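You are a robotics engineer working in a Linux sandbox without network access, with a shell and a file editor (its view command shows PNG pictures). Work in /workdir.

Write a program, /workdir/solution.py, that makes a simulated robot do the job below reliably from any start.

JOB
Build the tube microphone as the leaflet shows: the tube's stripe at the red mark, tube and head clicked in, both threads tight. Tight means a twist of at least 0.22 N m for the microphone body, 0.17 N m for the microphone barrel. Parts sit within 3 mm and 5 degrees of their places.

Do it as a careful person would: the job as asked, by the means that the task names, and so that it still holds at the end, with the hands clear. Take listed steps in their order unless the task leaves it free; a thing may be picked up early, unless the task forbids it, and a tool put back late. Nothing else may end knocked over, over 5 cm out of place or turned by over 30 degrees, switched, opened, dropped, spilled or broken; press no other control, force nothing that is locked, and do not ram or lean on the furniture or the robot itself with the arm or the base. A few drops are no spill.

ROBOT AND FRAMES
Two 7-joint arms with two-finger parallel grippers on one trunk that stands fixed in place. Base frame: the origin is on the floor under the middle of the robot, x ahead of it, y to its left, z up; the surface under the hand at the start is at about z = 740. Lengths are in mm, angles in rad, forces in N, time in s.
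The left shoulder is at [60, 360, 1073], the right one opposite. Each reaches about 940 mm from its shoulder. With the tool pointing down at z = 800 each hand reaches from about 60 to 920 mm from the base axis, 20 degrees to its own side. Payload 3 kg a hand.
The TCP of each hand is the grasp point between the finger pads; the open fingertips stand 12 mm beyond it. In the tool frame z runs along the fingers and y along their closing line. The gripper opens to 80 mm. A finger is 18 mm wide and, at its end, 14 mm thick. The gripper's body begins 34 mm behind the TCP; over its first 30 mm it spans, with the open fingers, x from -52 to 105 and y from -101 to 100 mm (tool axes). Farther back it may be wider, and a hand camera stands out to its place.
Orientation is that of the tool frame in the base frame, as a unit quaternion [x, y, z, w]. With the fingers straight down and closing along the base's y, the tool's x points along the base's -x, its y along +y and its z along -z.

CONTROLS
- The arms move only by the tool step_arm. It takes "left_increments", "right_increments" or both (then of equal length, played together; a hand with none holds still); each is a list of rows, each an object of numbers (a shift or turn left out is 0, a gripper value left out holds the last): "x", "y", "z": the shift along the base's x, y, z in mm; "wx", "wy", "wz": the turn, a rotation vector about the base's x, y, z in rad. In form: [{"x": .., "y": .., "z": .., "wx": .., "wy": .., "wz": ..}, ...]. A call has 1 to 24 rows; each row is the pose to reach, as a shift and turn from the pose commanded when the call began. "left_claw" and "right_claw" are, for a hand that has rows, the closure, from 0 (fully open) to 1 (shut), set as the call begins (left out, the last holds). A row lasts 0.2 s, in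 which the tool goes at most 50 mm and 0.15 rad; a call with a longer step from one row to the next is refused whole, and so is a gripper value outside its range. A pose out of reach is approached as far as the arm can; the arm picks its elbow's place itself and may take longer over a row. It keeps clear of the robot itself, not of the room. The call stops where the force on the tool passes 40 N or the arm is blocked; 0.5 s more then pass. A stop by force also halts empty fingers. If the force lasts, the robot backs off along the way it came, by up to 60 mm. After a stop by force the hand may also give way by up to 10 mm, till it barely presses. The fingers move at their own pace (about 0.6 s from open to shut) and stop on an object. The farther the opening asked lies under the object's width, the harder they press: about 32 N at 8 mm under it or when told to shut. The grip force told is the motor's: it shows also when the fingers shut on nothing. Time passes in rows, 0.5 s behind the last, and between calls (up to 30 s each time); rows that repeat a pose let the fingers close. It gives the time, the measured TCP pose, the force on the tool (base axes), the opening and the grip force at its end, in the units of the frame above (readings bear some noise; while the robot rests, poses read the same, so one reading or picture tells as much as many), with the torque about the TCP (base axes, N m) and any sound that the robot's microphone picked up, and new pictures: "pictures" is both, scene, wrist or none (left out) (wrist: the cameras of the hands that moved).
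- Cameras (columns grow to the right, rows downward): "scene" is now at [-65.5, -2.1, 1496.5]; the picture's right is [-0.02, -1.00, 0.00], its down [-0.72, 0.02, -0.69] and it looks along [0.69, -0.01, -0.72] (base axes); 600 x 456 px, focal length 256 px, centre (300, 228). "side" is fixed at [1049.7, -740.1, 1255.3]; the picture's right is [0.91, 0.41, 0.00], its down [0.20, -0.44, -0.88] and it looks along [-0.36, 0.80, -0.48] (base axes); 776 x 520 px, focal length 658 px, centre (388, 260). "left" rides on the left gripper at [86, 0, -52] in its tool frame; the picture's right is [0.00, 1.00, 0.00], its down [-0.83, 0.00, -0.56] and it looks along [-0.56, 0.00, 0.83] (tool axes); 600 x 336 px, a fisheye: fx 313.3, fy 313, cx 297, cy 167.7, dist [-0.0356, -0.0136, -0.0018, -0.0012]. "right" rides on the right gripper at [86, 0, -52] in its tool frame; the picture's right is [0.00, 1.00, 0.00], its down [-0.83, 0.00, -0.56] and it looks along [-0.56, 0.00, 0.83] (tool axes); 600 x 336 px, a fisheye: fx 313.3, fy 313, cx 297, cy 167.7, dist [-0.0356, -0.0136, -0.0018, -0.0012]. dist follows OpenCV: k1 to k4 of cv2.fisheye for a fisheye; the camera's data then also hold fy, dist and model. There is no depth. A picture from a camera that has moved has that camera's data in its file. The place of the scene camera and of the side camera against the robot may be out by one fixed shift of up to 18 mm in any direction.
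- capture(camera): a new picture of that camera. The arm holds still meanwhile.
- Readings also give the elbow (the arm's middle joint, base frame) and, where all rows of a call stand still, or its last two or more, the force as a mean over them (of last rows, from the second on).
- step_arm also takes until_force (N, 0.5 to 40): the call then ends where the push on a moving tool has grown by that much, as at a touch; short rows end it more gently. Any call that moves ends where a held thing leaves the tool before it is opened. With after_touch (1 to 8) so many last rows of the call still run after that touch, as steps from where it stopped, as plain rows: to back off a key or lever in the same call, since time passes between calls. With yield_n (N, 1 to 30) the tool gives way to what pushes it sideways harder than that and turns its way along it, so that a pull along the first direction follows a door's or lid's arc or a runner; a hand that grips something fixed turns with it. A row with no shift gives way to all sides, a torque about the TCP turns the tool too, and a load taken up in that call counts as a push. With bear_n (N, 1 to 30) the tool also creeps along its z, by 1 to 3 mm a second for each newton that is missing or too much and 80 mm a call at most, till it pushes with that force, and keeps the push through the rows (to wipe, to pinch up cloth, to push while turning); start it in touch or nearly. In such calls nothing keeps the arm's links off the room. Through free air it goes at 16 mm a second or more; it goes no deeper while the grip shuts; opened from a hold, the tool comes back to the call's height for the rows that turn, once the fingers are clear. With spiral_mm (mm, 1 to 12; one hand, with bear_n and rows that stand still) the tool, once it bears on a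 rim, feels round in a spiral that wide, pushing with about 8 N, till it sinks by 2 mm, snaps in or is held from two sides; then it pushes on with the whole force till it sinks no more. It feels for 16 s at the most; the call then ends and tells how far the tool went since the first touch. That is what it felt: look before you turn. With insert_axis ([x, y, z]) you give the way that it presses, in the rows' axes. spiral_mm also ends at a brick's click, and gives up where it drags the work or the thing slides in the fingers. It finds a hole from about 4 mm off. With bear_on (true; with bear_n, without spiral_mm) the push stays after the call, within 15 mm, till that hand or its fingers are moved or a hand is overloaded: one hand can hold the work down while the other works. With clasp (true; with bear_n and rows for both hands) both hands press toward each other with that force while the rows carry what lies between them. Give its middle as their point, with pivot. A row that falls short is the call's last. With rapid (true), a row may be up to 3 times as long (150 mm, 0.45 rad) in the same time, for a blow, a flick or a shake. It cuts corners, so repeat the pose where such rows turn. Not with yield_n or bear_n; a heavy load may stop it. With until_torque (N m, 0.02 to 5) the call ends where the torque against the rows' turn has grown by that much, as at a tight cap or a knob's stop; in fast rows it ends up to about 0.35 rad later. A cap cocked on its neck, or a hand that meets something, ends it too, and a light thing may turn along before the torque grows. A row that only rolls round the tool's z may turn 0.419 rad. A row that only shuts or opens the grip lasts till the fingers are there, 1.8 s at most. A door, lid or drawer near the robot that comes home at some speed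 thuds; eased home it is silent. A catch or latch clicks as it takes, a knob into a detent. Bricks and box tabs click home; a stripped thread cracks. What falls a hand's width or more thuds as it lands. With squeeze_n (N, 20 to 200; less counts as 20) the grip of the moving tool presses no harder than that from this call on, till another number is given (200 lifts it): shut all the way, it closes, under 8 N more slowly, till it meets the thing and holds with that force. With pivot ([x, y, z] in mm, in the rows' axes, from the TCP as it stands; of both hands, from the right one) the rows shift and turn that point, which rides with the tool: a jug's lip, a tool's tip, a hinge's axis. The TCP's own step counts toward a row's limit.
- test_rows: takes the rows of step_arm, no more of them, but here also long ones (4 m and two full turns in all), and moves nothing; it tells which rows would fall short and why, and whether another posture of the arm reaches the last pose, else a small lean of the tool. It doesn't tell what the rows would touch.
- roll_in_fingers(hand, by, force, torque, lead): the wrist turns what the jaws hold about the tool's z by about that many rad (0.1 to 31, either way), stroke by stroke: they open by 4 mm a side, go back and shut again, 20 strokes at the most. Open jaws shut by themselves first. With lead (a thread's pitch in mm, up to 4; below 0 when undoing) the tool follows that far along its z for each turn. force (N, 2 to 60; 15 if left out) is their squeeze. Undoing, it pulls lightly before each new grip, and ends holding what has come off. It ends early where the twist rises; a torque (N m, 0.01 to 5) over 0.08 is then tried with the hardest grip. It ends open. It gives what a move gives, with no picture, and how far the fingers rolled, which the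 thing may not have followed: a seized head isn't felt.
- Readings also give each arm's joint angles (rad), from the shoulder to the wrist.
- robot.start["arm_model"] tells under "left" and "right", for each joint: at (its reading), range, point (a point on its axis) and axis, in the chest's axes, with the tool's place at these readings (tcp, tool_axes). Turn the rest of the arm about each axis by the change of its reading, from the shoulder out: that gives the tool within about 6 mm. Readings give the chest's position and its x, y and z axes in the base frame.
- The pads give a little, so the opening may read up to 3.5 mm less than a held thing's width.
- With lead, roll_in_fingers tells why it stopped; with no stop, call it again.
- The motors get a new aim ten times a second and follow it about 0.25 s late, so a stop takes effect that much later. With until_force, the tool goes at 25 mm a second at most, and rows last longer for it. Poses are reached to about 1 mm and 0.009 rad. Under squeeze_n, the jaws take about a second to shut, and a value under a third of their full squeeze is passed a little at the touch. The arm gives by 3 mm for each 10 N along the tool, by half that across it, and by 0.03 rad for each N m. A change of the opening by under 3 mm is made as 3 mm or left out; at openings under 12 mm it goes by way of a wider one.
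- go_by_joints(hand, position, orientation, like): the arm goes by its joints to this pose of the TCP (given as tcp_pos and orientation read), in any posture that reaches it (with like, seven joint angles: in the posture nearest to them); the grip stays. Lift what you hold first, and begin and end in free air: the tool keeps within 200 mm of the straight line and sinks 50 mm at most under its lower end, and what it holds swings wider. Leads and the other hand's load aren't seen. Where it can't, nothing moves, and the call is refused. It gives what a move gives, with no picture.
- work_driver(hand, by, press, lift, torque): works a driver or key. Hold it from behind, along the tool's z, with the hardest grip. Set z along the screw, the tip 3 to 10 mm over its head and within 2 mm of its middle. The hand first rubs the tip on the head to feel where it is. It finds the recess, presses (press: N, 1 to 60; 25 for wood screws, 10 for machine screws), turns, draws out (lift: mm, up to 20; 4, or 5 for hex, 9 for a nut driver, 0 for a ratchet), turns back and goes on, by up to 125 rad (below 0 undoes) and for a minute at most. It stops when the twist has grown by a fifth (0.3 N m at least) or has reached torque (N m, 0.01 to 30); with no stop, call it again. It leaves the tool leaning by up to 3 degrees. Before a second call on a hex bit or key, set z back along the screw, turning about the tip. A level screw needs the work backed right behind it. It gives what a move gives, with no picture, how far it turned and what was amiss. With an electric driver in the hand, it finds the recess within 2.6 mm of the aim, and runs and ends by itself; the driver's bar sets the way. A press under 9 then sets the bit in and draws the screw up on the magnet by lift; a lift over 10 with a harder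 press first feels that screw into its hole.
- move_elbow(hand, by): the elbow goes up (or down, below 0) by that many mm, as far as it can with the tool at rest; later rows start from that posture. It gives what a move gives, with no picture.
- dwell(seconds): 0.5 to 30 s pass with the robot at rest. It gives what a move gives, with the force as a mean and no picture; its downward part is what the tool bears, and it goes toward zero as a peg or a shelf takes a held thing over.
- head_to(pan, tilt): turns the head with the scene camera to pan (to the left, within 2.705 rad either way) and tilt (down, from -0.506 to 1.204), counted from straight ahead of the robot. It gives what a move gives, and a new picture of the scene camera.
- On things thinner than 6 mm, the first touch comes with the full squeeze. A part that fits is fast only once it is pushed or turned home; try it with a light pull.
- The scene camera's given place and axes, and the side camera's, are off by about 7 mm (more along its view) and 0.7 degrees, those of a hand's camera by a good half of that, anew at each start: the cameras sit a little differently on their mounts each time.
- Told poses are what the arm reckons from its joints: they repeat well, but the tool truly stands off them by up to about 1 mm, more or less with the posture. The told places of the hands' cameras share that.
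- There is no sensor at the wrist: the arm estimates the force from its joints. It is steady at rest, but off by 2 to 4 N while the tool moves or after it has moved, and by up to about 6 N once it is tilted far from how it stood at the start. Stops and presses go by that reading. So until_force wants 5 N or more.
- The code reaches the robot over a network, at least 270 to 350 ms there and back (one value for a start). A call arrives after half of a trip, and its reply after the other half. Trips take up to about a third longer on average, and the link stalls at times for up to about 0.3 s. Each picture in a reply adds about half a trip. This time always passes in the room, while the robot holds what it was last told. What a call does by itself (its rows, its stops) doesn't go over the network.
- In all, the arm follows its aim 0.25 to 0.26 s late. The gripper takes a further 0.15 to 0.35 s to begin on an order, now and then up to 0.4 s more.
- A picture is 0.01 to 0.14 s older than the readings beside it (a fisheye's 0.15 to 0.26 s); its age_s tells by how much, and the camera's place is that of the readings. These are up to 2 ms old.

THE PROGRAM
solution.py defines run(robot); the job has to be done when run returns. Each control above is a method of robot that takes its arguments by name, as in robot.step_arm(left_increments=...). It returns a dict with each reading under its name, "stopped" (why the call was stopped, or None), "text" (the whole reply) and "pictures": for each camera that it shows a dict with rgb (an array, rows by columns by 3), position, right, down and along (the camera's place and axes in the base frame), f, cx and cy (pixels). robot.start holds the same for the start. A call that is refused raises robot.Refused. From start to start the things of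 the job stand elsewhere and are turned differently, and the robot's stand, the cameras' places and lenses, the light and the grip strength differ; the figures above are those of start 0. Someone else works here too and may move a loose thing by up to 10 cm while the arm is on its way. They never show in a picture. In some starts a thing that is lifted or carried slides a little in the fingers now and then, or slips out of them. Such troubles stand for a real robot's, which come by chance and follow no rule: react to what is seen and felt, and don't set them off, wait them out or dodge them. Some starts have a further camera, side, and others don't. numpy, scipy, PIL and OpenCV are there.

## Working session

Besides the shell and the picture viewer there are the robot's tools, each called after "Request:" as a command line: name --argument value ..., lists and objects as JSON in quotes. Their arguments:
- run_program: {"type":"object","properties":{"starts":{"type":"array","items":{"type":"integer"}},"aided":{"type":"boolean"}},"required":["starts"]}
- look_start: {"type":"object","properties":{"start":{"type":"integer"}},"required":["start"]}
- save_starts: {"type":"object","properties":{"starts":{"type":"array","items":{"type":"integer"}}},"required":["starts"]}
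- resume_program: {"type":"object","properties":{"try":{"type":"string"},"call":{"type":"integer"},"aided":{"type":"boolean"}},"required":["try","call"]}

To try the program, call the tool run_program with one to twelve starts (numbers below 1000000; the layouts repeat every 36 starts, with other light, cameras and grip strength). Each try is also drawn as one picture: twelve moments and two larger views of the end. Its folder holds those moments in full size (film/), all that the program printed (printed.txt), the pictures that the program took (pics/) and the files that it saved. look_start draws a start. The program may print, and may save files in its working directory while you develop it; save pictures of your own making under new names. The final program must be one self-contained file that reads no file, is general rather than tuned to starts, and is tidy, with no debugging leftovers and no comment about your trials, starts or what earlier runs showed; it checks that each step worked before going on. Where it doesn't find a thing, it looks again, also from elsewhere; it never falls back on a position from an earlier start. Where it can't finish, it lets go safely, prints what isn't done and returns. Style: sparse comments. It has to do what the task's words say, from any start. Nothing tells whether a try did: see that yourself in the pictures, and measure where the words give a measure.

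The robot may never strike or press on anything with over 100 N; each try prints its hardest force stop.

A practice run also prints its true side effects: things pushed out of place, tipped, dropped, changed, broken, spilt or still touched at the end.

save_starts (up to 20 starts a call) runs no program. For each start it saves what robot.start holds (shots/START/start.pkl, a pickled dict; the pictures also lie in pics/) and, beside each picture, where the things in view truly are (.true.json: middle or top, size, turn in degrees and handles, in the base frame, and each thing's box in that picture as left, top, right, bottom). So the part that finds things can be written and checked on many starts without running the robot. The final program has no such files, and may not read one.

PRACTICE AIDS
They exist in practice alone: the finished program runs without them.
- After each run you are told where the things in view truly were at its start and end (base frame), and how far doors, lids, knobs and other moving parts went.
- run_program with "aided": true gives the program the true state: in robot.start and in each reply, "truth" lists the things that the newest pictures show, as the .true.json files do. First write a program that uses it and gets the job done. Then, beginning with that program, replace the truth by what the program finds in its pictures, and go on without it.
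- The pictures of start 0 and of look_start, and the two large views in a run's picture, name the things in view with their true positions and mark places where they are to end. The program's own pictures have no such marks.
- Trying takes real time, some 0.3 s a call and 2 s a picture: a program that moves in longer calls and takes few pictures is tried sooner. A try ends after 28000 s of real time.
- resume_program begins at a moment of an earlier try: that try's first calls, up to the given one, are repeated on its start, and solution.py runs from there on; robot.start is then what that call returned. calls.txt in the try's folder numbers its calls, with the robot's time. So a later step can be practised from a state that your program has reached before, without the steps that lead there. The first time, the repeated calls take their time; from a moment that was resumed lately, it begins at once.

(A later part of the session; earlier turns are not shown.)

```bash
cd /workdir/dev; cat h_scout.py i_hands.py j_site.py
```

```text
# ---------------------------------------------------------------- keeping track of the things

STATIONS = (((430, 340), (430, 40), (730, 40), (730, 340)), ((580, 480), (380, 190), (590, 190), (800, 190)))
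YAWS = np.linspace(0, 2 * np.pi, 24, endpoint=False)
LOOSE = ("ring", "barrel", "body", "tube", "head", "washer")


def grasp(height, yaw=0.0, lean=0.0):
    """A tool pose in a part's frame. It leans about the closing line; -pi/2 puts the camera by the lower end."""
    return spin(Z, yaw) @ shift(z=height) @ DOWN @ spin(Y, lean)


def backed(T, *distances):
    return [T @ shift(z=-distance) for distance in distances]


def aim(eye, target, right):
    """The tool pose that puts the hand's camera at the eye, looking at the target."""
    z = unit(np.subtract(target, eye))
    x = unit(right - z * (right @ z))
    return pose(eye, np.c_[x, np.cross(z, x), z]) @ inv(CAMERA)


def rolled_like(T, model):
    """The pose turned about its own z to lie nearest to the model."""
    twist = T[:3, :3].T @ model[:3, :3]
    return T @ spin(Z, np.arctan2(twist[1, 0] - twist[0, 1], twist[0, 0] + twist[1, 1]))


class Scout(Rig):
    def known(self, *but):
        return [(T, SHAPES[name]) for name, T in self.things.items() if name not in but]

    def room(self, points, *but):
        """Distance of the points from the nearest thing."""
        return np.min([shape.distance(put(inv(T), points)) for T, shape in self.known(*but)], axis=0)

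    def empty_hands(self):
        return [hand for hand in HANDS if hand not in self.held]

    def overview(self, stations):
        """Pictures of the whole table from both hands, taken high above it."""
        views = []
        for hand in self.empty_hands():
            self.park(OTHER[hand])
            for x, y in stations:
                eye = np.array([x, y * self.arms[hand].side, 1160.0])
                near = x < 600
                self.go(hand, [[aim(eye, (x + 90 if near else x - 10, 0.94 * eye[1], TABLE), Y if near else -Y)]])
                views.append(self.look(hand))
            if self.casts[hand] is None:
                own = views[-len(stations):]
                self.casts[hand], self.mounts[hand] = mat_colour(own), find_mount(own)
                for view in own:
                    view.cast = self.casts[hand]
        return views

    def find(self, names):
        """Finds these things anew, from more places if need be. Gives the pictures."""
        views = []
        for stations in STATIONS:
            views += self.overview(stations)
            for name in names:
                self.things.pop(name, None)
            for name in names:
                T, quality = Search(name, views, self.known()).best()
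                if quality > 0.2:
                    self.things[name] = T
                    if name == "rack":
                        self.things["shield"] = T @ shift(-62, 0, 2)
            if all(name in self.things for name in names):
                break
        return views

    def study_tube(self):
        """From afar its glass hardly shows, nor so which way it lies."""
        if "tube" in self.things:
            self.spot("tube", self.peer(put(self.things["tube"], 15 * Z), distance=110))

    def survey(self):
        for hand in HANDS:
            self.jaws(hand, 80)
            self.glide(hand, moved(self.at[hand], max(1110 - self.at[hand][2, 3], 0) * Z))
        views = self.find(("leaflet", "rack", "foot", *LOOSE))
        for name in ("leaflet", "rack", "foot"):
            if name not in self.things:
                raise Trouble(f"the {name} isn't to be seen")
        upright = [(T, SHAPES[name]) for name, T in self.things.items()
                   if name in ("foot", "rack", "ring", "body", "washer") and T[2, 2] > 0.99]
        for hand in HANDS:
            self.mounts[hand] = find_mount([view for view in views if view.hand == hand], upright)
        self.fence_off(Search("foot", views, self.known()))
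        self.study_tube()

    def fence_off(self, search):
        """Keeps the arms out of what lies beyond the sides of the mat."""
        for side in (-1, 1):
            ys = side * np.arange(380, 800, 10)
            ground = np.stack(np.meshgrid(np.arange(450, 900, 15), ys, [TABLE], indexing="ij"), -1)[:, :, 0]
            beyond = ys[np.median(search.presence("mat", ground), axis=0) < 0.2]
            if len(beyond):
                self.fences.append(Box((200, 1300), sorted((beyond[0] + 10 * side, 1500 * side)), (0, 1010)))

    def peer(self, point, distance=90):
        """A close picture of a point, from the hand that gets there best."""
        slants = [(yaw, lean) for yaw in YAWS[::2] for lean in (0, -0.3, 0.3, -0.6)]
        paths = [backed(shift(*point) @ grasp(0, *slant), distance) for slant in slants]
        costs = np.abs(slants)[:, 1]
        hand = max(self.empty_hands(), key=lambda hand: (self.plan(hand, paths, 80, skip=(OTHER[hand],))[0] - costs).max())
        self.park(OTHER[hand])
        self.go(hand, paths, costs)
        return self.look(hand)

    def spot(self, name, view):
        """Looks for a part on the table near its last place. Tells whether it is there."""
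        last = self.things[name]
        view.cast = light_at(view, last[:3, 3])
        search = Search(name, [view], self.known(name))
        T, quality = search.settle(last)
        for radius, doubt in ((40, 0.45), (130, 0.3)):
            if quality < doubt:
                T, quality = max((T, quality), search.best(last[:2, 3] - radius, last[:2, 3] + radius),
                                 key=lambda result: result[1])
        if quality > 0.25:
            self.things[name] = T
        return quality > 0.25


# ---------------------------------------------------------------- taking and passing parts

# Height of the grasp point on a part, and the width there: from its top end, and from its side.
END_GRIP = {"foot": (17, 10), "washer": (13, 43), "body": (20, 52), "tube": (38, 27), "ring": (13, 39),
            "barrel": (76, 52), "head": (1, 50), "shield": (212, 10)}
SIDE_GRIP = {"tube": (8, 33), "barrel": (26, 52), "head": (-32, 23)}
THREADS = ("body", "barrel")
PLAY = 16
ROLLS = np.array([spin(Z, yaw) for yaw in YAWS])
Grasp = namedtuple("Grasp", "pose width cost")
Choice = namedtuple("Choice", "hand grasp opening posture")


def end_grasps(name, leans=(0,)):
    height, width = END_GRIP[name]
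    base, yaws = STUD if name == "foot" else np.eye(4), YAWS[6::12] if name == "shield" else YAWS
    return [Grasp(base @ grasp(height + min(8 * abs(lean), 3) * (height < 15), yaw, lean), width,
                  1.5 * abs(lean) + (name == "foot") * abs(np.cos(yaw)))  # the foot droops unless pinched lengthwise
            for yaw in yaws for lean in {*leans, *np.negative(leans)}]


def side_grasps(name):
    height, width = SIDE_GRIP[name]
    return [Grasp(grasp(height, yaw, -np.pi / 2 - lean) @ shift(z=-back), width, abs(lean) + 2 * abs(np.sin(yaw)) + back / 10)
            for yaw in YAWS for lean in (0, -0.15, 0.15, 0.3, 0.5) for back in (0, 5)]


def any_grasps(name, T):
    """Grasps that will do to bring a part to a better place."""
    leans = np.arange(-0.75, 0.76, 0.25)
    over = lambda height, yaws, rolls, width: [
        Grasp(inv(T) @ shift(*put(T, height * Z)) @ grasp(0, yaw, lean) @ spin(X, roll), width, abs(lean) + 2 * abs(roll))
        for yaw in yaws for lean in leans for roll in rolls]
    if name == "head":
        return over(0, YAWS, (-0.25, 0, 0.25), 50)
    if T[2, 2] > 0.9:
        return end_grasps(name, leans)
    spans = {"tube": ((8, 33), (28, 27), (40, 27)), "barrel": ((20, 52), (50, 52), (72, 52)), "body": ((13, 52),)}[name]
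    grasps = [Grasp(grasp(height, yaw, flip * np.pi / 2 + lean) @ shift(z=-3), width, abs(lean) + 2 * abs(np.sin(yaw)))
              for height, width in spans for yaw in YAWS for flip in (-1, 1) for lean in leans]
    if name == "tube":
        grasps += over(22, bearing(T[:, 2]) + np.array([-0.5, 0.5]) * np.pi, (0,), 71)
    return grasps


def laid_down(name, G, width):
    """How a part held at G can rest on the table with the hand most upright and off the table, or None."""
    rests, balls = RESTS[name][0] @ ROLLS, hand_balls(min(width + PLAY, 80))
    tools = rests @ G
    free = (tools[:, 2, :3] @ balls[:, :3].T + tools[:, 2, 3:] - balls[:, 3]).min(1) > 0
    return rests[free][tools[free, 2, 2].argmin()] if free.any() else None


class Hands(Scout):
    makeshift = False  # whether the held part has to be set down and taken anew

    def choose(self, name, grasps, hands=HANDS, play=PLAY):
        """The hand that can best take a part, with its best grasp, or None."""
        T, options = self.things[name], []
        for width in {g.width for g in grasps}:
            closed, opening = hand_balls(width + 4), min(width + play, 80)
            fit_for = [g for g in grasps if g.width == width and (T @ g.pose)[2, 2] < -0.6
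                       and (SHAPES[name].distance(put(g.pose, closed[:, :3])) > closed[:, 3]).all()]
            for hand in hands if fit_for else ():
                paths = [[*backed(T @ g.pose, 80, 40, 15, 0), moved(T @ g.pose, 25 * Z)] for g in fit_for]
                scores, postures = self.plan(hand, paths, opening, skip=(OTHER[hand], name))
                options += [(score - g.cost, Choice(hand, g, opening, q))
                            for score, g, q in zip(scores, fit_for, postures) if score > -np.inf]
        return max(options, key=lambda option: option[0])[1] if options else None

    def best_grasp(self, name, users):
        """A grasp that gets the part by its top end into one of these hands, at once or by passing it."""
        if self.things[name][2, 2] > 0.9:
            upright = self.choose(name, end_grasps(name), users)
            return upright or name not in THREADS and self.choose(name, end_grasps(name, (0.15, 0.3, 0.45)), users)
        return name in SIDE_GRIP and self.choose(name, side_grasps(name), [OTHER[hand] for hand in users])

    def spare_grasp(self, name):
        grasps = [g._replace(cost=g.cost + 1 + (rest @ g.pose)[2, 2])
                  for g in (any_grasps(name, self.things[name]) if name in ROUND else ())
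                  for rest in [laid_down(name, g.pose, g.width)] if rest is not None]
        return self.choose(name, grasps) or self.choose(name, grasps, play=8)

    def sight(self, hand, name):
        view, T = self.look(hand), self.things[name]
        if name == "shield" or T[2, 2] > 0.9 and T[2, 3] > TABLE + 10:
            self.things[name], share = fit(SHAPES[name], T, [view], (4, 4, 0.1, 0.003, 0.003, 0.02),
                                           others=self.known(name, "rack"))
            return share > 0.3
        return self.spot(name, view)

    def close_in(self, hand, name, G, width, T):
        """Feels its way to the grasp G on a part at T, and shuts the fingers. Draws back if that fails."""
        opening = self.opening(hand)
        self.glide(hand, T @ G @ shift(z=-25))
        self.step(hand, T @ G, 25, until_force=12)
        if gap(self.at[hand], T @ G) < 4:
            self.jaws(hand, max(width - (4 if name == "ring" else 12), 0))
        if abs(self.opening(hand) - width + 1.5) > 4:
            self.jaws(hand, opening)
            self.glide(hand, T @ G @ shift(z=-80))
            raise Trouble(f"the fingers didn't get hold of the {name}")
        self.held[hand], self.widths[hand] = (name, inv(G)), self.opening(hand)

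    def pick(self, name, choice):
        """Grips a part, unless a close look shows that the grasp won't do."""
        hand, G, planned = choice.hand, choice.grasp.pose, self.things[name]
        self.park(OTHER[hand])
        self.jaws(hand, choice.opening)
        self.travel(hand, choice.posture)
        for distance in (80, 40):
            if not self.sight(hand, name):
                raise Trouble(f"the {name} isn't where it was")
            T = rolled_like(self.things[name], planned) if name in ROUND else self.things[name]
            path = backed(T @ G, distance, 40, 15, 0)
            if (gap(T, planned) > 15 or between(T[:3, 2], planned[:3, 2]) > 0.3
                    or self.plan(hand, [path], choice.opening, from_here=True, skip=(name,))[0][0] == -np.inf):
                return False
            self.glide(hand, path[0])
            self.glide(hand, path[1])
            planned = T
        self.close_in(hand, name, G, choice.grasp.width, T)
        del self.things[name]
        return True

    def check_load(self, hand, view=None):
        """Finds how the part now sits in the fingers. A tilt is hard to see from here, so it has to be plain."""
        name, grip = self.held[hand]
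        view = view or self.look(hand)
        (T, share), (tilted, more) = (fit(SHAPES[name], view.tool @ grip, [view], freedom, view.tool) for freedom in
                                      ((1.5, 0.2, 1.5, 1e-4, 1e-4, 1e-4), (4, 0.2, 4, 1e-4, 0.12, 1e-4)))
        self.held[hand] = name, inv(view.tool) @ (tilted if more > share + 0.12 else T)

    def open_up(self, hand):
        name, grip = self.held.pop(hand)
        self.things[name] = self.at[hand] @ grip
        self.jaws(hand, min(self.widths[hand] + PLAY, 80))

    def let_go(self, hand, back=60):
        if hand in self.held:
            self.open_up(hand)
        self.glide(hand, self.at[hand] @ shift(z=-back))

    def free_spots(self):
        """Places on the mat, the roomiest and nearest to the middle first."""
        spots = lattice(range(440, 821, 30), range(-330, 331, 30), (TABLE + 20,), 0)[:, :3]
        room = np.minimum(self.room(spots), self.room(spots + 80 * Z))
        merit = np.minimum(room, 130) - 0.15 * np.linalg.norm(spots[:, :2] - (600, 0), axis=1)
        return [shift(*spots[k, :2], TABLE) for k in np.argsort(-merit) if room[k] > 55]

    def put_down(self, hand, users=None):
        """Sets the held part down, where it can be taken well for these hands."""
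        self.check_load(hand)
        name, grip = self.held[hand]
        rest = laid_down(name, inv(grip) @ shift(z=-2), self.widths[hand])
        for spot in self.free_spots()[:40] if rest is not None else ():
            places = spot @ ROLLS @ rest
            paths = [[moved(T @ inv(grip), lift * Z) for lift in (50, 0)] for T in places]
            scores, postures = self.plan(hand, paths, self.widths[hand] + PLAY, (name, grip), floor=TABLE - 2, skip=(OTHER[hand],))
            for k in np.argsort(-scores)[:min(4, (scores > -np.inf).sum())]:
                self.things[name] = places[k]
                handy = not users or self.best_grasp(name, users)
                del self.things[name]
                if handy:
                    self.park(OTHER[hand])
                    self.travel(hand, postures[k])
                    self.glide(hand, moved(paths[k][1], 12 * Z))
                    self.step(hand, moved(paths[k][1], -3 * Z), 15, until_force=6)
                    return self.let_go(hand)
        raise Trouble(f"there is no room to set the {name} down")

    def meet(self, holder, own, theirs, opening):
        """Slants the held part between the hands, and brings the other one before the grasp `theirs`."""
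        other = OTHER[holder]
        name, grip = self.held[holder]
        grip = rolled_like(grip, inv(own))
        self.held[holder] = name, grip
        side = self.arms[holder if own[2, 2] < -0.7 else other].side
        sites = np.array([shift(x, y, z) @ spin(Z, yaw + side * np.pi / 2) @ spin(Y, np.pi / 4) @ shift(z=-END_GRIP[name][0])
                          for x in range(450, 751, 60) for y in range(-200, 201, 100) for z in (860, 900, 950)
                          for yaw in (-0.5, 0, 0.5)])
        sweep = circle(110, END_GRIP[name][0] + 55, 20)[0]
        sites = sites[[self.room(put(T, sweep)).min() > 40 for T in sites]]
        holding, first = self.plan(holder, [backed(T @ inv(grip), 0, 50, 100) for T in sites], 60, (name, grip), skip=(other,))
        coming, _ = self.plan(other, [backed(T @ theirs, 80, 40, 0) for T in sites], opening, skip=(holder,))
        merit = holding + coming - sites[:, 2, 3] / 150
        for k in np.argsort(-merit)[:min(12, (merit > -np.inf).sum())]:
            if self.plan(other, [backed(sites[k] @ theirs, 80, 40, 0)], opening, partner=first[k], skip=(name,))[0][0] > -np.inf:
                self.park(other)
                self.travel(holder, first[k])
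                self.jaws(other, opening)
                self.check_load(holder)
                self.go(other, [backed(self.at[holder] @ self.held[holder][1] @ theirs, 80, 40, 0)], skip=(name,))
                return
        raise Trouble(f"there is no room for both hands at the {name}")

    def watch(self, holder):
        """The other hand's picture of the held part, and the part's pose in it."""
        name, grip = self.held[holder]
        view = self.look(OTHER[holder])
        view.blockers.append((self.at[holder], hand_solid(self.opening(holder))))
        T, share = fit(SHAPES[name], self.at[holder] @ grip, [view], (2, 2, 2, 1e-4, 0.03, 1e-4), self.at[holder])
        return view, T

    def face(self, holder):
        """Brings the other hand before the free end of the held part. Gives its grasp and width there."""
        name, grip = self.held[holder]
        end, side = (grasp(END_GRIP[name][0], np.pi), END_GRIP[name][1]), (grasp(SIDE_GRIP[name][0], 0, -np.pi / 2), SIDE_GRIP[name][1])
        own, theirs = (end, side) if grip[2, 2] < -0.7 else (side, end)
        self.meet(holder, own[0], theirs[0], theirs[1] + PLAY)
        return theirs

    def hand_over(self, giver):
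        """Passes a part that is held from its side to the other hand's grip on its top end, or the other way."""
        taker, name = OTHER[giver], self.held[giver][0]
        G, width = self.face(giver)
        for _ in range(2):
            _, T = self.watch(giver)
            self.glide(taker, T @ G @ shift(z=-50))
        self.close_in(taker, name, G, width, T)
        del self.held[giver]
        self.jaws(giver, 80)
        self.glide(giver, self.at[giver] @ shift(z=-80))

    def take(self, name, users):
        """Gets a part by its top end into one of these hands, and tells which."""
        for _ in range(10):
            hand = next(iter(self.held), None)
            if hand and self.makeshift:
                self.put_down(hand, users)
            elif hand and self.held[hand][1][2, 2] > -0.7:
                self.hand_over(hand)
            elif hand:
                return hand
            elif name not in self.things:
                raise Trouble(f"the {name} isn't to be seen")
            else:
                best = self.best_grasp(name, users)
                choice, self.makeshift = best or self.spare_grasp(name), not best
                if not choice:
                    break
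                if self.pick(name, choice):
                    self.glide(choice.hand, moved(self.at[choice.hand], 25 * Z), 60)
        raise Trouble(f"no hand can take the {name}")


# ---------------------------------------------------------------- choosing where to build

# What each part sits on, where, and how far above that it enters.
SEATS = {"washer": ("foot", STUD, 25), "body": ("foot", STUD @ shift(z=14), 11), "tube": ("body", shift(z=48), 14),
         "ring": ("tube", shift(z=16), 42), "barrel": ("body", shift(z=26), 80), "head": ("barrel", shift(z=140.4), 10),
         "shield": ("foot", SLOT @ shift(z=-18), 18)}
SOLE = lattice(np.linspace(-85, 85, 9), np.linspace(-55, 55, 6), (0,), 0)[:, :3]


class Planner(Hands):
    def seat(self, name):
        base, offset, _ = SEATS[name]
        return self.things[base] @ offset

    def users(self, name, least=0.5):
        """The hands that reach the seat of this part, turned any way that the job may need."""
        def rate(hand, base, yaws, heights):
            paths = [[self.things["foot"] @ base @ grasp(height, yaw) for height in heights] for yaw in yaws]
            return self.plan(hand, paths, 80, skip=(OTHER[hand], "foot", name, *LOOSE))[0]

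        if name == "shield":
            return [hand for hand in HANDS if rate(hand, SLOT, YAWS[6::12], (260, 195)).max() > least + 0.5]
        return [hand for hand in HANDS if rate(hand, STUD, YAWS[::2], (245, 120, 15)).min() > least]

    def beyond(self, hand, points):
        return np.clip(np.hypot(*(points - self.arms[hand].shoulder).T[:2]) - 740, 0, 60)

    def detours(self, foot):
        """How many parts would have to be moved before they can be used, with the foot at this pose."""
        kept, self.things = self.things, {**self.things, "foot": foot}
        users = self.users("body", 1)
        if users and self.best_grasp("shield", self.users("shield", 1)):
            count = 0
            for name in SEATS:
                count += name in LOOSE and name in kept and not self.best_grasp(name, users)
                self.things[name] = self.seat(name)
        else:  # of no use, but nearer is a step on the way
            count = 10 + min(self.beyond(hand, (foot @ STUD)[:3, 3]) for hand in HANDS) / 20
        self.things = kept
        return count

    def foot_sites(self):
        """Free poses for the foot, the likeliest first."""
        here = self.things["foot"]
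        sites = np.array([shift(x, y, TABLE) @ spin(Z, yaw)
                          for x in range(400, 801, 20) for y in range(-300, 301, 20) for yaw in YAWS[::2]])
        room = self.room((SOLE + 10 * Z) @ sites[:, :3, :3].mT + sites[:, None, :3, 3], "foot").min(1)
        sites, room = sites[room > 20], room[room > 20]
        studs, slots = (sites @ STUD)[:, :3, 3], (sites @ SLOT)[:, :3, 3]
        merit = (np.minimum(room, 40) + 0.6 * np.minimum(self.room(studs, "foot"), 150)
                 - sum(self.beyond(hand, studs) for hand in HANDS)
                 - self.beyond("left" if self.things["rack"][1, 3] > 0 else "right", slots))
        apart = lambda T: np.linalg.norm(sites[:, :3, 3] - T[:3, 3], axis=1) + 40 * (1 - sites[:, :3, 0] @ T[:3, 0])
        site = here
        for thrift in (0.1, 0.25, 0.6) * 12:
            merit[apart(site) < 30] = -np.inf
            site = sites[np.argmax(merit - thrift * apart(here))]
            yield site

    def foot_way(self, site):
        """The foot's poses on its way to a site, as low as may be. Empty if there is none."""
        here = self.things["foot"]
        for lift in (8, 35, 75):
            way = [moved(blend(here, site, share), lift * Z) for share in np.linspace(0, 1, 7)]
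            room = [self.room(put(T, SOLE), "foot").min() for T in way]
            if min(room) > min(room[0] - 1, 15):
                return [here, *way, site]
        return []

    def foot_grasp(self, way):
        low, options = way[1][2, 3] < TABLE + 10, []
        grasps = [g for g in end_grasps("foot", (0, 0.25, 0.5)) if low or abs(g.pose[0, 1]) > 0.95]
        paths = [backed(way[0] @ g.pose, 80) + [T @ g.pose for T in way] for g in grasps]
        for hand in HANDS:
            scores, postures = self.plan(hand, paths, 10 + PLAY, skip=(OTHER[hand], "foot"))
            options += [(score - g.cost, Choice(hand, g, 10 + PLAY, q))
                        for score, g, q in zip(scores, grasps, postures) if score > -np.inf]
        return max(options, key=lambda option: option[0])[1] if options else None

    def foot_move(self):
        """A better site for the foot with the grasp to bring it there, or None."""
        needed = sum(name in self.things and not self.best_grasp(name, HANDS) for name in LOOSE)
        least, move = self.detours(self.things["foot"]), None
        for site in self.foot_sites() if least > needed else ():
            way = self.foot_way(site)
            cost = self.detours(site) + (way[1][2, 3] - TABLE) / 100 + gap(site, way[0]) / 2000 if way else np.inf
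            choice = cost < least and self.foot_grasp(way)
            if choice:
                least, move = cost, (site, choice)
            if least < needed + 0.4:
                break
        return move

    def carry_foot(self, hand, site):
        G = inv(self.held[hand][1])
        self.things["foot"] = self.at[hand] @ inv(G)
        try:
            for T in self.foot_way(site)[1:-1]:
                self.glide(hand, T @ G, 50)
        finally:
            if hand in self.held:
                self.step(hand, moved(self.at[hand], (TABLE + G[2, 3] - 2 - self.at[hand][2, 3]) * Z), 20, until_force=15)
                self.let_go(hand, 80)
        if not self.sight(hand, "foot"):
            raise Trouble("the foot isn't where it was set down")

    def place_foot(self):
        """Brings the foot to where the hands can build on it."""
        for _ in range(4):
            move = self.foot_move()
            if not move:
                return
            site, choice = move
            if self.pick("foot", choice):
                self.carry_foot(choice.hand, site)
```

```bash
cd /workdir/dev; cat k_build.py z_debug.py main.py lg.sh build.sh resume.sh sv.py; ls ../runs | tail -12
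```

```text
# ---------------------------------------------------------------- building

# How far above its seat a part may stand once it has entered, before it is pushed or screwed home.
ENTERED = {"washer": 4, "body": 8.5, "tube": 5.5, "ring": 5, "barrel": 9, "head": 8, "shield": 4}
CLICKS = ("tube", "head")
TWIST = {"body": 0.35, "barrel": 0.27}
DEGREES = np.radians(np.arange(360))
AROUND = np.c_[np.cos(DEGREES), np.sin(DEGREES), 0 * DEGREES]


def peak(profile):
    """Angle and height of the highest narrow peak in a profile round a circle."""
    best = sum(np.roll(profile, k) for k in range(-3, 4)).argmax()
    near = np.arange(-12, 13)
    values = np.roll(profile, -best)[near]
    weights = np.maximum(values - values.max() / 2, 1e-9)
    return np.radians(best + weights @ near / weights.sum()), values.max()


def base_profile(view, T):
    """Paleness round the tube's base, where it faces the camera."""
    points = put(T, 16.4 * AROUND[:, None] + np.linspace(3, 13, 11)[:, None] * Z)
    facing = (unit(view.eye - points[:, 5]) * (AROUND @ T[:3, :3].T)).sum(1) > 0.4
    pale = np.percentile(sample(view.logs, view.project(points))[..., 1:].mean(-1), 25, axis=1)
    return np.ma.array(pale - np.median(pale[facing]), mask=~facing)


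def stripe_in(profiles):
    """A glint stays put while the tube turns, so the stripe is what all pictures agree on."""
    profiles = np.ma.array(profiles)
    return peak((profiles.min(0) + np.ma.median(profiles, 0)).filled(0) / 2)


class Builder(Planner):
    def __init__(self, robot):
        super().__init__(robot)
        self.built = ["foot"]

    def sight_work(self, view, others=()):
        """Moves what is built to where the picture shows it."""
        foot = self.things["foot"]
        work = Group(*[Placed(inv(foot) @ self.things[name], solid) for name in self.built for solid in SHAPES[name].solids])
        T, share = fit(work, foot, [view], (3, 3, 0.3, 1e-4, 1e-4, 0.02), others=[*others, *self.known(*self.built)])
        if share < 0.2:
            raise FootMoved("the foot isn't where it was")
        for name in self.built:
            self.things[name] = T @ inv(foot) @ self.things[name]

    def set_on(self, hand):
        """Lines the held part up over its seat, and lowers it till it has entered."""
        name, grip = self.held[hand]
        entry = SEATS[name][2]
        yaws = {"tube": (0,), "shield": (0, np.pi)}.get(name, YAWS)
        goal = lambda yaw, lift: moved(self.seat(name) @ spin(Z, yaw) @ inv(self.held[hand][1]), lift * Z)
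        self.park(OTHER[hand])
        paths = [[goal(yaw, lift) for lift in (entry + 30, entry, 0)] for yaw in yaws]
        scores, postures = self.plan(hand, paths, self.widths[hand] + PLAY, skip=(name,))
        if scores.max() == -np.inf:
            raise Trouble(f"the {hand} arm can't set the {name} on")
        best = np.argmax(scores - (name in THREADS) * 0.1 * abs(postures[:, 6] - self.arms[hand].middle))
        yaw = yaws[best]
        self.travel(hand, postures[best])
        for lift in (entry + 12, entry + 5, entry + 5):
            view = self.look(hand)
            self.check_load(hand, view)
            self.sight_work(view, [(view.tool @ self.held[hand][1], SHAPES[name])])
            self.glide(hand, goal(yaw, lift), 40)
        self.snapped = False
        self.step(hand, goal(yaw, -2), 15, until_force=7)
        if self.height(hand) > ENTERED[name]:
            self.step(hand, self.at[hand], rest=2, bear_n=10, spiral_mm=3, insert_axis=[0, 0, -1])
        if self.height(hand) > ENTERED[name]:
            self.glide(hand, goal(yaw, entry + 20), 30)
            raise Trouble(f"the {name} doesn't go on")

    def height(self, hand):
        """How far the held part is above its seat."""
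        name, grip = self.held[hand]
        return (self.told(hand) @ grip)[2, 3] - self.seat(name)[2, 3]

    def click_in(self, hand):
        name = self.held[hand][0]
        for force in (26, 38):
            if not self.snapped:
                self.step(hand, moved(self.at[hand], -(self.height(hand) + 3 + 0.3 * force) * Z), 4, until_force=force)
        if not self.snapped:
            self.glide(hand, moved(self.at[hand], 35 * Z), 30)
            raise Trouble(f"the {name} doesn't click in")

    def twist(self, hand):
        """Turns the tool on a little, and gives the torque about it."""
        self.step(hand, self.at[hand] @ spin(Z, 0.028), rest=1)
        return self.reading[f"{hand}_moment"][2]

    def tighten(self, hand, width):
        """Tells whether a twist well over the one asked for was reached. Single readings are too noisy for that."""
        arm = self.arms[hand]
        self.glide(hand, self.at[hand] @ spin(Z, min(arm.side * (self.joints(hand)[6] - arm.middle) + 1.2, 0)))
        idle, twists = np.mean([self.twist(hand) for _ in range(5)]), [0] * 6
        self.jaws(hand, 0)
        tight = False
        while not tight and len(twists) < 46:
            twists.append(self.twist(hand) - idle)
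            tight = twists[-1] > 0.7 or min(twists[-2:]) > 0.43 or np.mean(twists[-6:]) > 0.36
        self.jaws(hand, width + PLAY)
        return tight

    def screw_on(self, hand):
        name, grip = self.held.pop(hand)
        self.things[name] = rolled_like(self.seat(name), self.at[hand] @ grip)
        for turns in (2.5, 2.5, 1, 1, 1):
            stopped = self.call("roll_in_fingers", hand=hand, by=2 * np.pi * turns, force=15, torque=TWIST[name], lead=1.5)["stopped"]
            self.at[hand] = self.told(hand)
            if (stopped or turns == 1) and self.tighten(hand, self.widths[hand]):
                return
        self.let_go(hand)
        raise Trouble(f"the {name} doesn't get tight")

    def roll_wrist(self, hand, angle):
        goal = np.r_[self.joints(hand)[:6], angle]
        if self.clearance(hand, line(self.joints(hand), goal, 0.1), self.opening(hand), self.held[hand]).min() < 0:
            raise Trouble(f"there is no room to turn the {hand} wrist")
        self.swing(hand, goal)

    def inspect(self, hand):
        """Turns the held part before the other hand's camera, to learn its tilt and where the tube's stripe is."""
        if gap(*self.at.values()) > 200:
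            self.face(hand)
        arm, (name, grip), now = self.arms[hand], self.held[hand], self.joints(hand)[6]
        rolls = np.linspace(arm.low[6] + 0.15, arm.high[6] - 0.15, 9)
        rolls = rolls if now < arm.middle else rolls[::-1]
        tilts, weights, profiles = [], [], []
        for roll in rolls if name == "tube" else [now + np.pi / 2 * np.sign(arm.middle - now)]:
            self.roll_wrist(hand, roll)
            view, T = self.watch(hand)
            tilts.append(rotvec((inv(self.at[hand]) @ T @ inv(grip))[:3, :3])[1])
            weights.append((self.at[hand][:3, 1] @ view.tool[:3, 2]) ** 2)
            profiles.append(base_profile(view, T))
        grip = spin(Y, np.average(tilts, weights=weights)) @ grip
        if name == "tube":
            angle, strength = stripe_in(profiles)
            if strength < 0.25:
                raise Trouble("the tube's stripe isn't to be seen")
            grip = grip @ spin(Z, angle)
        self.held[hand] = name, grip

    def find_mark(self, view):
        """Sets the built body's x through its red mark."""
        T, others = self.things["body"], self.known("body")
        T, _ = fit(SHAPES["body"], T, [view], (2, 2, 1, 1e-4, 1e-4, 1e-4), others=others)
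        points = put(T, AROUND[:, None] * np.linspace(13, 18, 6)[:, None] + 48 * Z)
        redness = (sample(view.logs, view.project(points)) @ (1, -1, 0)).mean(1)
        angle, strength = peak(redness - np.median(redness))
        if strength < 0.2:
            raise Trouble("the body's red mark isn't to be seen")
        self.things["body"], _ = fit(SHAPES["body"], T @ spin(Z, angle), [view], (1, 1, 0.5, 1e-4, 1e-4, 0.03),
                                     others=others)

    def stands_at(self, name, view, spread):
        """How far above its seat the picture shows a part that isn't held; infinite if it isn't there."""
        self.sight_work(view)
        seat = rolled_like(self.seat(name), self.things.get(name, UPRIGHT))
        T, share = fit(SHAPES[name], seat, [view], (0.4, 0.4, spread, 0.01, 0.01, 1e-4), others=self.known(name))
        if share < 0.35:
            return np.inf
        self.things[name] = T
        return T[2, 3] - seat[2, 3]

    def add(self, name):
        """Takes one step of the leaflet, from wherever the part is by now."""
        if name in self.things and gap(self.things[name], self.seat(name)) < ENTERED[name]:
            choice = self.best_grasp(name, HANDS)
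            if not choice or not self.pick(name, choice):
                raise Trouble(f"no hand can take hold of the {name} again")
            hand, self.makeshift = choice.hand, False
        else:
            hand = self.take(name, self.users(name))
            if name in SIDE_GRIP:
                self.inspect(hand)
            self.set_on(hand)
        if name in THREADS:
            self.screw_on(hand)
        elif name in CLICKS:
            self.click_in(hand)
        else:
            self.step(hand, moved(self.at[hand], -8 * Z), 8, until_force=10)
        self.let_go(hand)
        view = self.look(hand)
        if self.stands_at(name, view, 4) > 3.5:
            raise Trouble(f"the {name} doesn't sit in its place")
        if name == "body":
            self.find_mark(view)
        self.built.append(name)

    def find_work(self):
        on_foot = {part: inv(self.things["foot"]) @ self.things[part] for part in self.built}
        last = self.things["foot"]
        self.find(["foot"])
        foot = self.things.setdefault("foot", last)
        self.things.update({part: foot @ T for part, T in on_foot.items()})

    def regroup(self, name, trouble):
        """Finds out where things are after a step that failed."""
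        for hand in self.empty_hands():
            path = backed(self.at[hand], 0, 50)
            if self.at[hand][2, 3] < TABLE + 150 and self.plan(hand, [path[1:]], self.opening(hand), from_here=True)[0][0] > -np.inf:
                self.glide(hand, path[1])
        if name == "foot" or isinstance(trouble, FootMoved):
            self.find_work()
        if self.held:
            return
        if name in SEATS:
            view = self.peer(put(self.seat(name), END_GRIP[name][0] * Z), 70)
            if self.stands_at(name, view, SEATS[name][2] / 3 + 2) < np.inf:
                return
        self.find([part for part in LOOSE if part not in self.built])
        if "tube" not in self.built:
            self.study_tube()

    def persist(self, name, action):
        trouble = None
        for _ in range(6):
            try:
                if trouble:
                    self.regroup(name, trouble)
                return action()
            except Trouble as caught:
                trouble = caught
                print(f"Trouble with the {name}: {trouble}.")
        raise Trouble(f"the {name} couldn't be put in place")

    def build(self):
        self.survey()
        self.persist("foot", self.place_foot)
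        for name in SEATS:
            self.persist(name, lambda: self.add(name))

    def withdraw(self):
        """Sets down what is still held, and takes the hands away."""
        for hand, (name, grip) in list(self.held.items()):
            if name in SIDE_GRIP and grip[2, 2] < -0.7 and not self.makeshift:
                self.hand_over(hand)
            self.put_down(next(iter(self.held)))
        for hand in HANDS:
            self.park(hand)


def run(robot):
    job = Builder(robot)
    for action in (job.build, job.withdraw):
        try:
            action()
        except Trouble as trouble:
            print(f"Stopped: {trouble}.")
    missing = [name for name in SEATS if name not in job.built]
    print(f"Not fitted: {', '.join(missing)}." if missing else "The microphone is built.")


# ================================================================ DEBUG (dev only)
import pickle, time, re, copy
np.set_printoptions(precision=2, suppress=True, linewidth=200)
DBG = dict(n=0, views=[], log=None, truth={}, t0=time.time())
def dlog(*a):
    if DBG['log'] is None: DBG['log'] = open('log.txt', 'w')
    print(f"[{DBG['n']}]", *a, file=DBG['log'], flush=True)
_call = Rig.call
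def _dcall(self, control, **k):
    r = _call(self, control, **k)
    DBG['n'] += 1
    hand = k.get('hand') or k.get('camera') or ('left' if 'left_increments' in k else 'right')
    opts = {a: (round(b, 2) if isinstance(b, float) else b) for a, b in k.items() if not a.endswith('increments') and a not in ('position', 'like', 'orientation', 'hand', 'camera')}
    rows = k.get(hand + '_increments')
    way = np.array([rows[-1].get(c, 0) for c in ('x', 'y', 'z', 'wx', 'wy', 'wz')]) if rows else ''
    extra = [l for l in r['text'].split('\n') if not re.match(r'(left_|right_|time_s|chest|head pan)', l)] if control != 'capture' else []
    g = self.reading
    if not DBG.get('quiet') or r['stopped']: dlog(f"t{g['time_s']:.0f}", control, hand, way, opts, '->', np.array(g[hand + '_tcp_pos']), 'F', np.array(g[hand + '_ft_force']), 'M', np.array(g[hand + '_moment']), 'w', g[hand + '_grip_width'], g[hand + '_finger_force'], re.sub(r"\w+ joints allow[^]]*]|the commanded pose.*|stops so far: \d+, the hardest at \d+ N", '', ' '.join(extra)))
    for t in r.get('truth', ()):
        DBG['truth'][t['name']] = t
    return r
Rig.call = _dcall
_look = Rig.look
def _dlook(self, hand):
    v = _look(self, hand)
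    v.n, v.fits = DBG['n'], []
    DBG['views'].append(dict(n=v.n, hand=hand, picture=v.picture, mount=v.mount, opening=v.opening, cast=v.cast, fits=v.fits,
                             things=dict(self.things), held=dict(self.held), at=dict(self.at), truth=dict(DBG['truth'])))
    return v
Rig.look = _dlook
_fit = fit
def fit(shape, T, views, freedom, frame=None, others=()):
    R, share = _fit(shape, T, views, freedom, frame, others)
    axes = np.eye(3) if frame is None else frame[:3, :3]
    if len(views) == 1 and hasattr(views[0], 'fits'):
        name = next((n for n, s in SHAPES.items() if s is shape), 'group')
        v = views[0]
        v.fits.append((name, R, share, v.project(put(R, visible_outline(v, shape, R, others)[0])), __import__('sys')._getframe(1).f_code.co_name))
        if v.fits[-1][-1] != 'settle':
            dlog('   fit', name, v.fits[-1][-1], f'{share:.2f}', 'at', R[:3, 3], 'moved', (R[:3, 3] - T[:3, 3]) @ axes, np.degrees(rotvec(R[:3, :3] @ T[:3, :3].T) @ axes))
    return R, share
def _wrap(cls, name, show=lambda self, r, a: ''):
    f = getattr(cls, name)
    def g(self, *a, **k):
        r = f(self, *a, **k)
        dlog('  ', name, *[x for x in a if isinstance(x, str)], show(self, r, a))
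        return r
    setattr(cls, name, g)
_P = lambda T: f"{T[:3, 3]} hd {np.degrees(bearing(T[:, 2 if T[2, 2] < .99 else 0])):.0f} tilt {np.degrees(np.arccos(np.clip(T[2, 2], -1, 1))):.0f}"
_wrap(Search, 'best', lambda s, r, a: f'{s.name} q {r[1]:.2f} {_P(r[0])}')
_wrap(Scout, 'spot', lambda s, r, a: f'{r} {_P(s.things[a[0]])}')
_wrap(Hands, 'choose', lambda s, r, a: r and f'{r.hand} w{r.grasp.width} cost {r.grasp.cost:.2f}')
_stripe = stripe_in
def stripe_in(p):
    r = _stripe(p); dlog('   stripe', np.degrees(r[0]).round(1), round(r[1], 2), [(round(np.degrees(a)), round(float(b), 2)) for a, b in (peak(x.filled(0)) for x in p)]); return r
def TR(name):
    t = DBG['truth'].get({'foot':'microphone foot','washer':'shock washer','ring':'tube damper ring','body':'microphone body','tube':'microphone tube','barrel':'microphone barrel','head':'capsule head','shield':'pop shield'}[name])
    return t and f"TRUE {name} {t['centre']} yaw {t['yaw']} tilt {t['tilt']} z {t['foot_top_z']}"
def checkpoint(job, tag):
    dlog('CHECKPOINT', tag)
    pickle.dump({k: v for k, v in job.__dict__.items() if k not in ('robot', 'reading', 'fences')} | dict(n=DBG['n'], fence_ends=[b.ends for b in job.fences], reading={k: v for k, v in job.reading.items() if k != 'pictures'}, arms=None, model={k: job.reading.get(k) for k in ('arm_model', 'chest position')}), open(f'cp_{DBG["n"]}_{tag}.pkl', 'wb'))
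def restore(robot, cls, blob):
    import base64
    st = pickle.loads(base64.b64decode(blob))
    robot.start.update({k: v for k, v in st['model'].items() if k not in robot.start})
    job = cls(robot); DBG['n'] = st.pop('n')
    job.fences = [Box(*e) for e in st.pop('fence_ends')]
    for k in ('arms', 'model', 'reading'): st.pop(k)
    job.__dict__.update(st)
    return job
def dump():
    for d in DBG['views']:
        d['picture'] = dict(d['picture'])
        d['picture']['rgb'] = cv2.imencode('.png', d['picture']['rgb'])[1]
    pickle.dump(DBG['views'], open('views.pkl', 'wb'))
    print('calls', DBG['n'], 'real', round(time.time() - DBG['t0']))

_wrap(Builder, 'height', lambda s, r, a: f'{s.held[a[0]][0]} {r:.1f}')
_wrap(Builder, 'stands_at', lambda s, r, a: f'{r:.1f} {TR(a[0])}')
_wrap(Planner, 'foot_move', lambda s, r, a: r and f'{_P(s.things["foot"])} -> {_P(r[0])} {r[1].hand} {r[1].grasp.cost:.2f}')
_wrap(Hands, 'put_down'); _wrap(Hands, 'hand_over')
_tw = Builder.twist
def _twist(self, hand):
    DBG['quiet'] = True; r = _tw(self, hand); DBG['quiet'] = False; DBG.setdefault('tw', []).append(r); return r
Builder.twist = _twist
_wrap(Builder, 'tighten', lambda s, r, a: f"{r} {DBG.pop('tw')}")
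_persist = Builder.persist
def _dpersist(self, name, action):
    checkpoint(self, name); _persist(self, name, action); dlog('DONE', name)
Builder.persist = _dpersist
_print = print
def print(*a, **k):
    if 'file' not in k: dlog('PRINT', *a); _print(f"[{DBG['n']}]", *a)
    else: _print(*a, **k)
_run = run
def run(robot):
    try: _run(robot)
    finally: dump()
#!/bin/bash
# lg.sh run [from] [to] : short log
d=$(ls -d /workdir/runs/*$1 | tail -1)
awk -F'[][]' -v a=${2:-0} -v b=${3:-99999} '$2>=a && $2<=b' $d/log.txt | grep -v "go_by_joints.*[0-9] *$" | grep -v "step_arm.*{} ->.*[0-9] *$" | grep -v "capture" | sed -E 's/ M \[[^]]*\]//; s/\[0\. 0\. 0\. 0\. 0\. 0\.\] //; s/the force on the tool changed by as much as was asked/felt/; s/ +/ /g' | cut -c1-${W:-330}
#!/bin/bash
# usage: build.sh main.py   (with debug layer);  build.sh  (final)
cd /workdir
if [ -n "$1" ]; then cat dev/[a-y]_*.py dev/z_debug.py "$@" > solution.py; else cat dev/[a-y]_*.py > solution.py; fi
python3 -m py_compile solution.py
#!/bin/bash
# usage: resume.sh main.py checkpoint.pkl
cd /workdir; dev/build.sh $1; echo "BLOB='$(base64 -w0 $2)'" >> solution.py
"""sv.py run_dir n1 n2 ... : show logged views with fits. n:x0,y0,x1,y1 crops"""
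exec(open('/workdir/dev/dv.py').read())
def load(run):
    run=sorted(glob.glob(f'/workdir/runs/*{run}'))[-1]; out={}
    for d in pickle.load(open(run+'/views.pkl','rb')):
        d['picture']['rgb']=cv2.imdecode(d['picture']['rgb'],1)
        v=View(d['picture'],d['mount']); v.tool=v.told@inv(CAMERA); v.blockers=[(v.tool,hand_solid(d['opening']))]
        v.__dict__.update({k:d[k] for k in('n','hand','opening','cast','fits','things','held','at','truth')}); out[d['n']]=v
    return out
def show(v,box=None,s=1,fits=True,gamma=0.7):
    im=(255*(v.picture['rgb'][...,::-1]/255)**gamma).astype('uint8')
    x0,y0,x1,y1=box or (0,0,*v.size)
    im=cv2.resize(im[y0:y1,x0:x1],None,fx=s,fy=s,interpolation=cv2.INTER_CUBIC)
    last={}
    for f in v.fits if fits else ():
        k=f[0],f[4]
        if f[4]!='settle' or k not in last or f[2]>last[k][2]: last[k]=f
    for i,f in enumerate(last.values()):
        for u in f[3]: cv2.circle(im,tuple(int(k) for k in ((u-(x0,y0)+.5)*s-.5)*16),10,[(0,255,255),(255,0,255),(255,255,0)][i%3],-1,cv2.LINE_AA,4)
    return im
if __name__=='__main__':
    ims=[];lab=[];box=None;s=1;cols=2;fits=True
    for a in sys.argv[1:]:
        if a.startswith('r'): V=load('start'+a[1:] if '_' not in a else a[1:])
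        elif a.startswith('b'): box=tuple(map(int,a[1:].split(','))) if a[1:] else None
        elif a.startswith('s'): s=float(a[1:])
        elif a.startswith('c'): cols=int(a[1:])
        elif a=='n': fits=not fits
        else: ims.append(show(V[int(a)],box,s,fits)); lab.append(a)
    mont(ims,cols,labels=lab)
014_start83
015_start83
016_start83
017_start83
018_start83
019_start83
020_start108
020_start109
020_start110
020_start111
020_start112
020_start113
```

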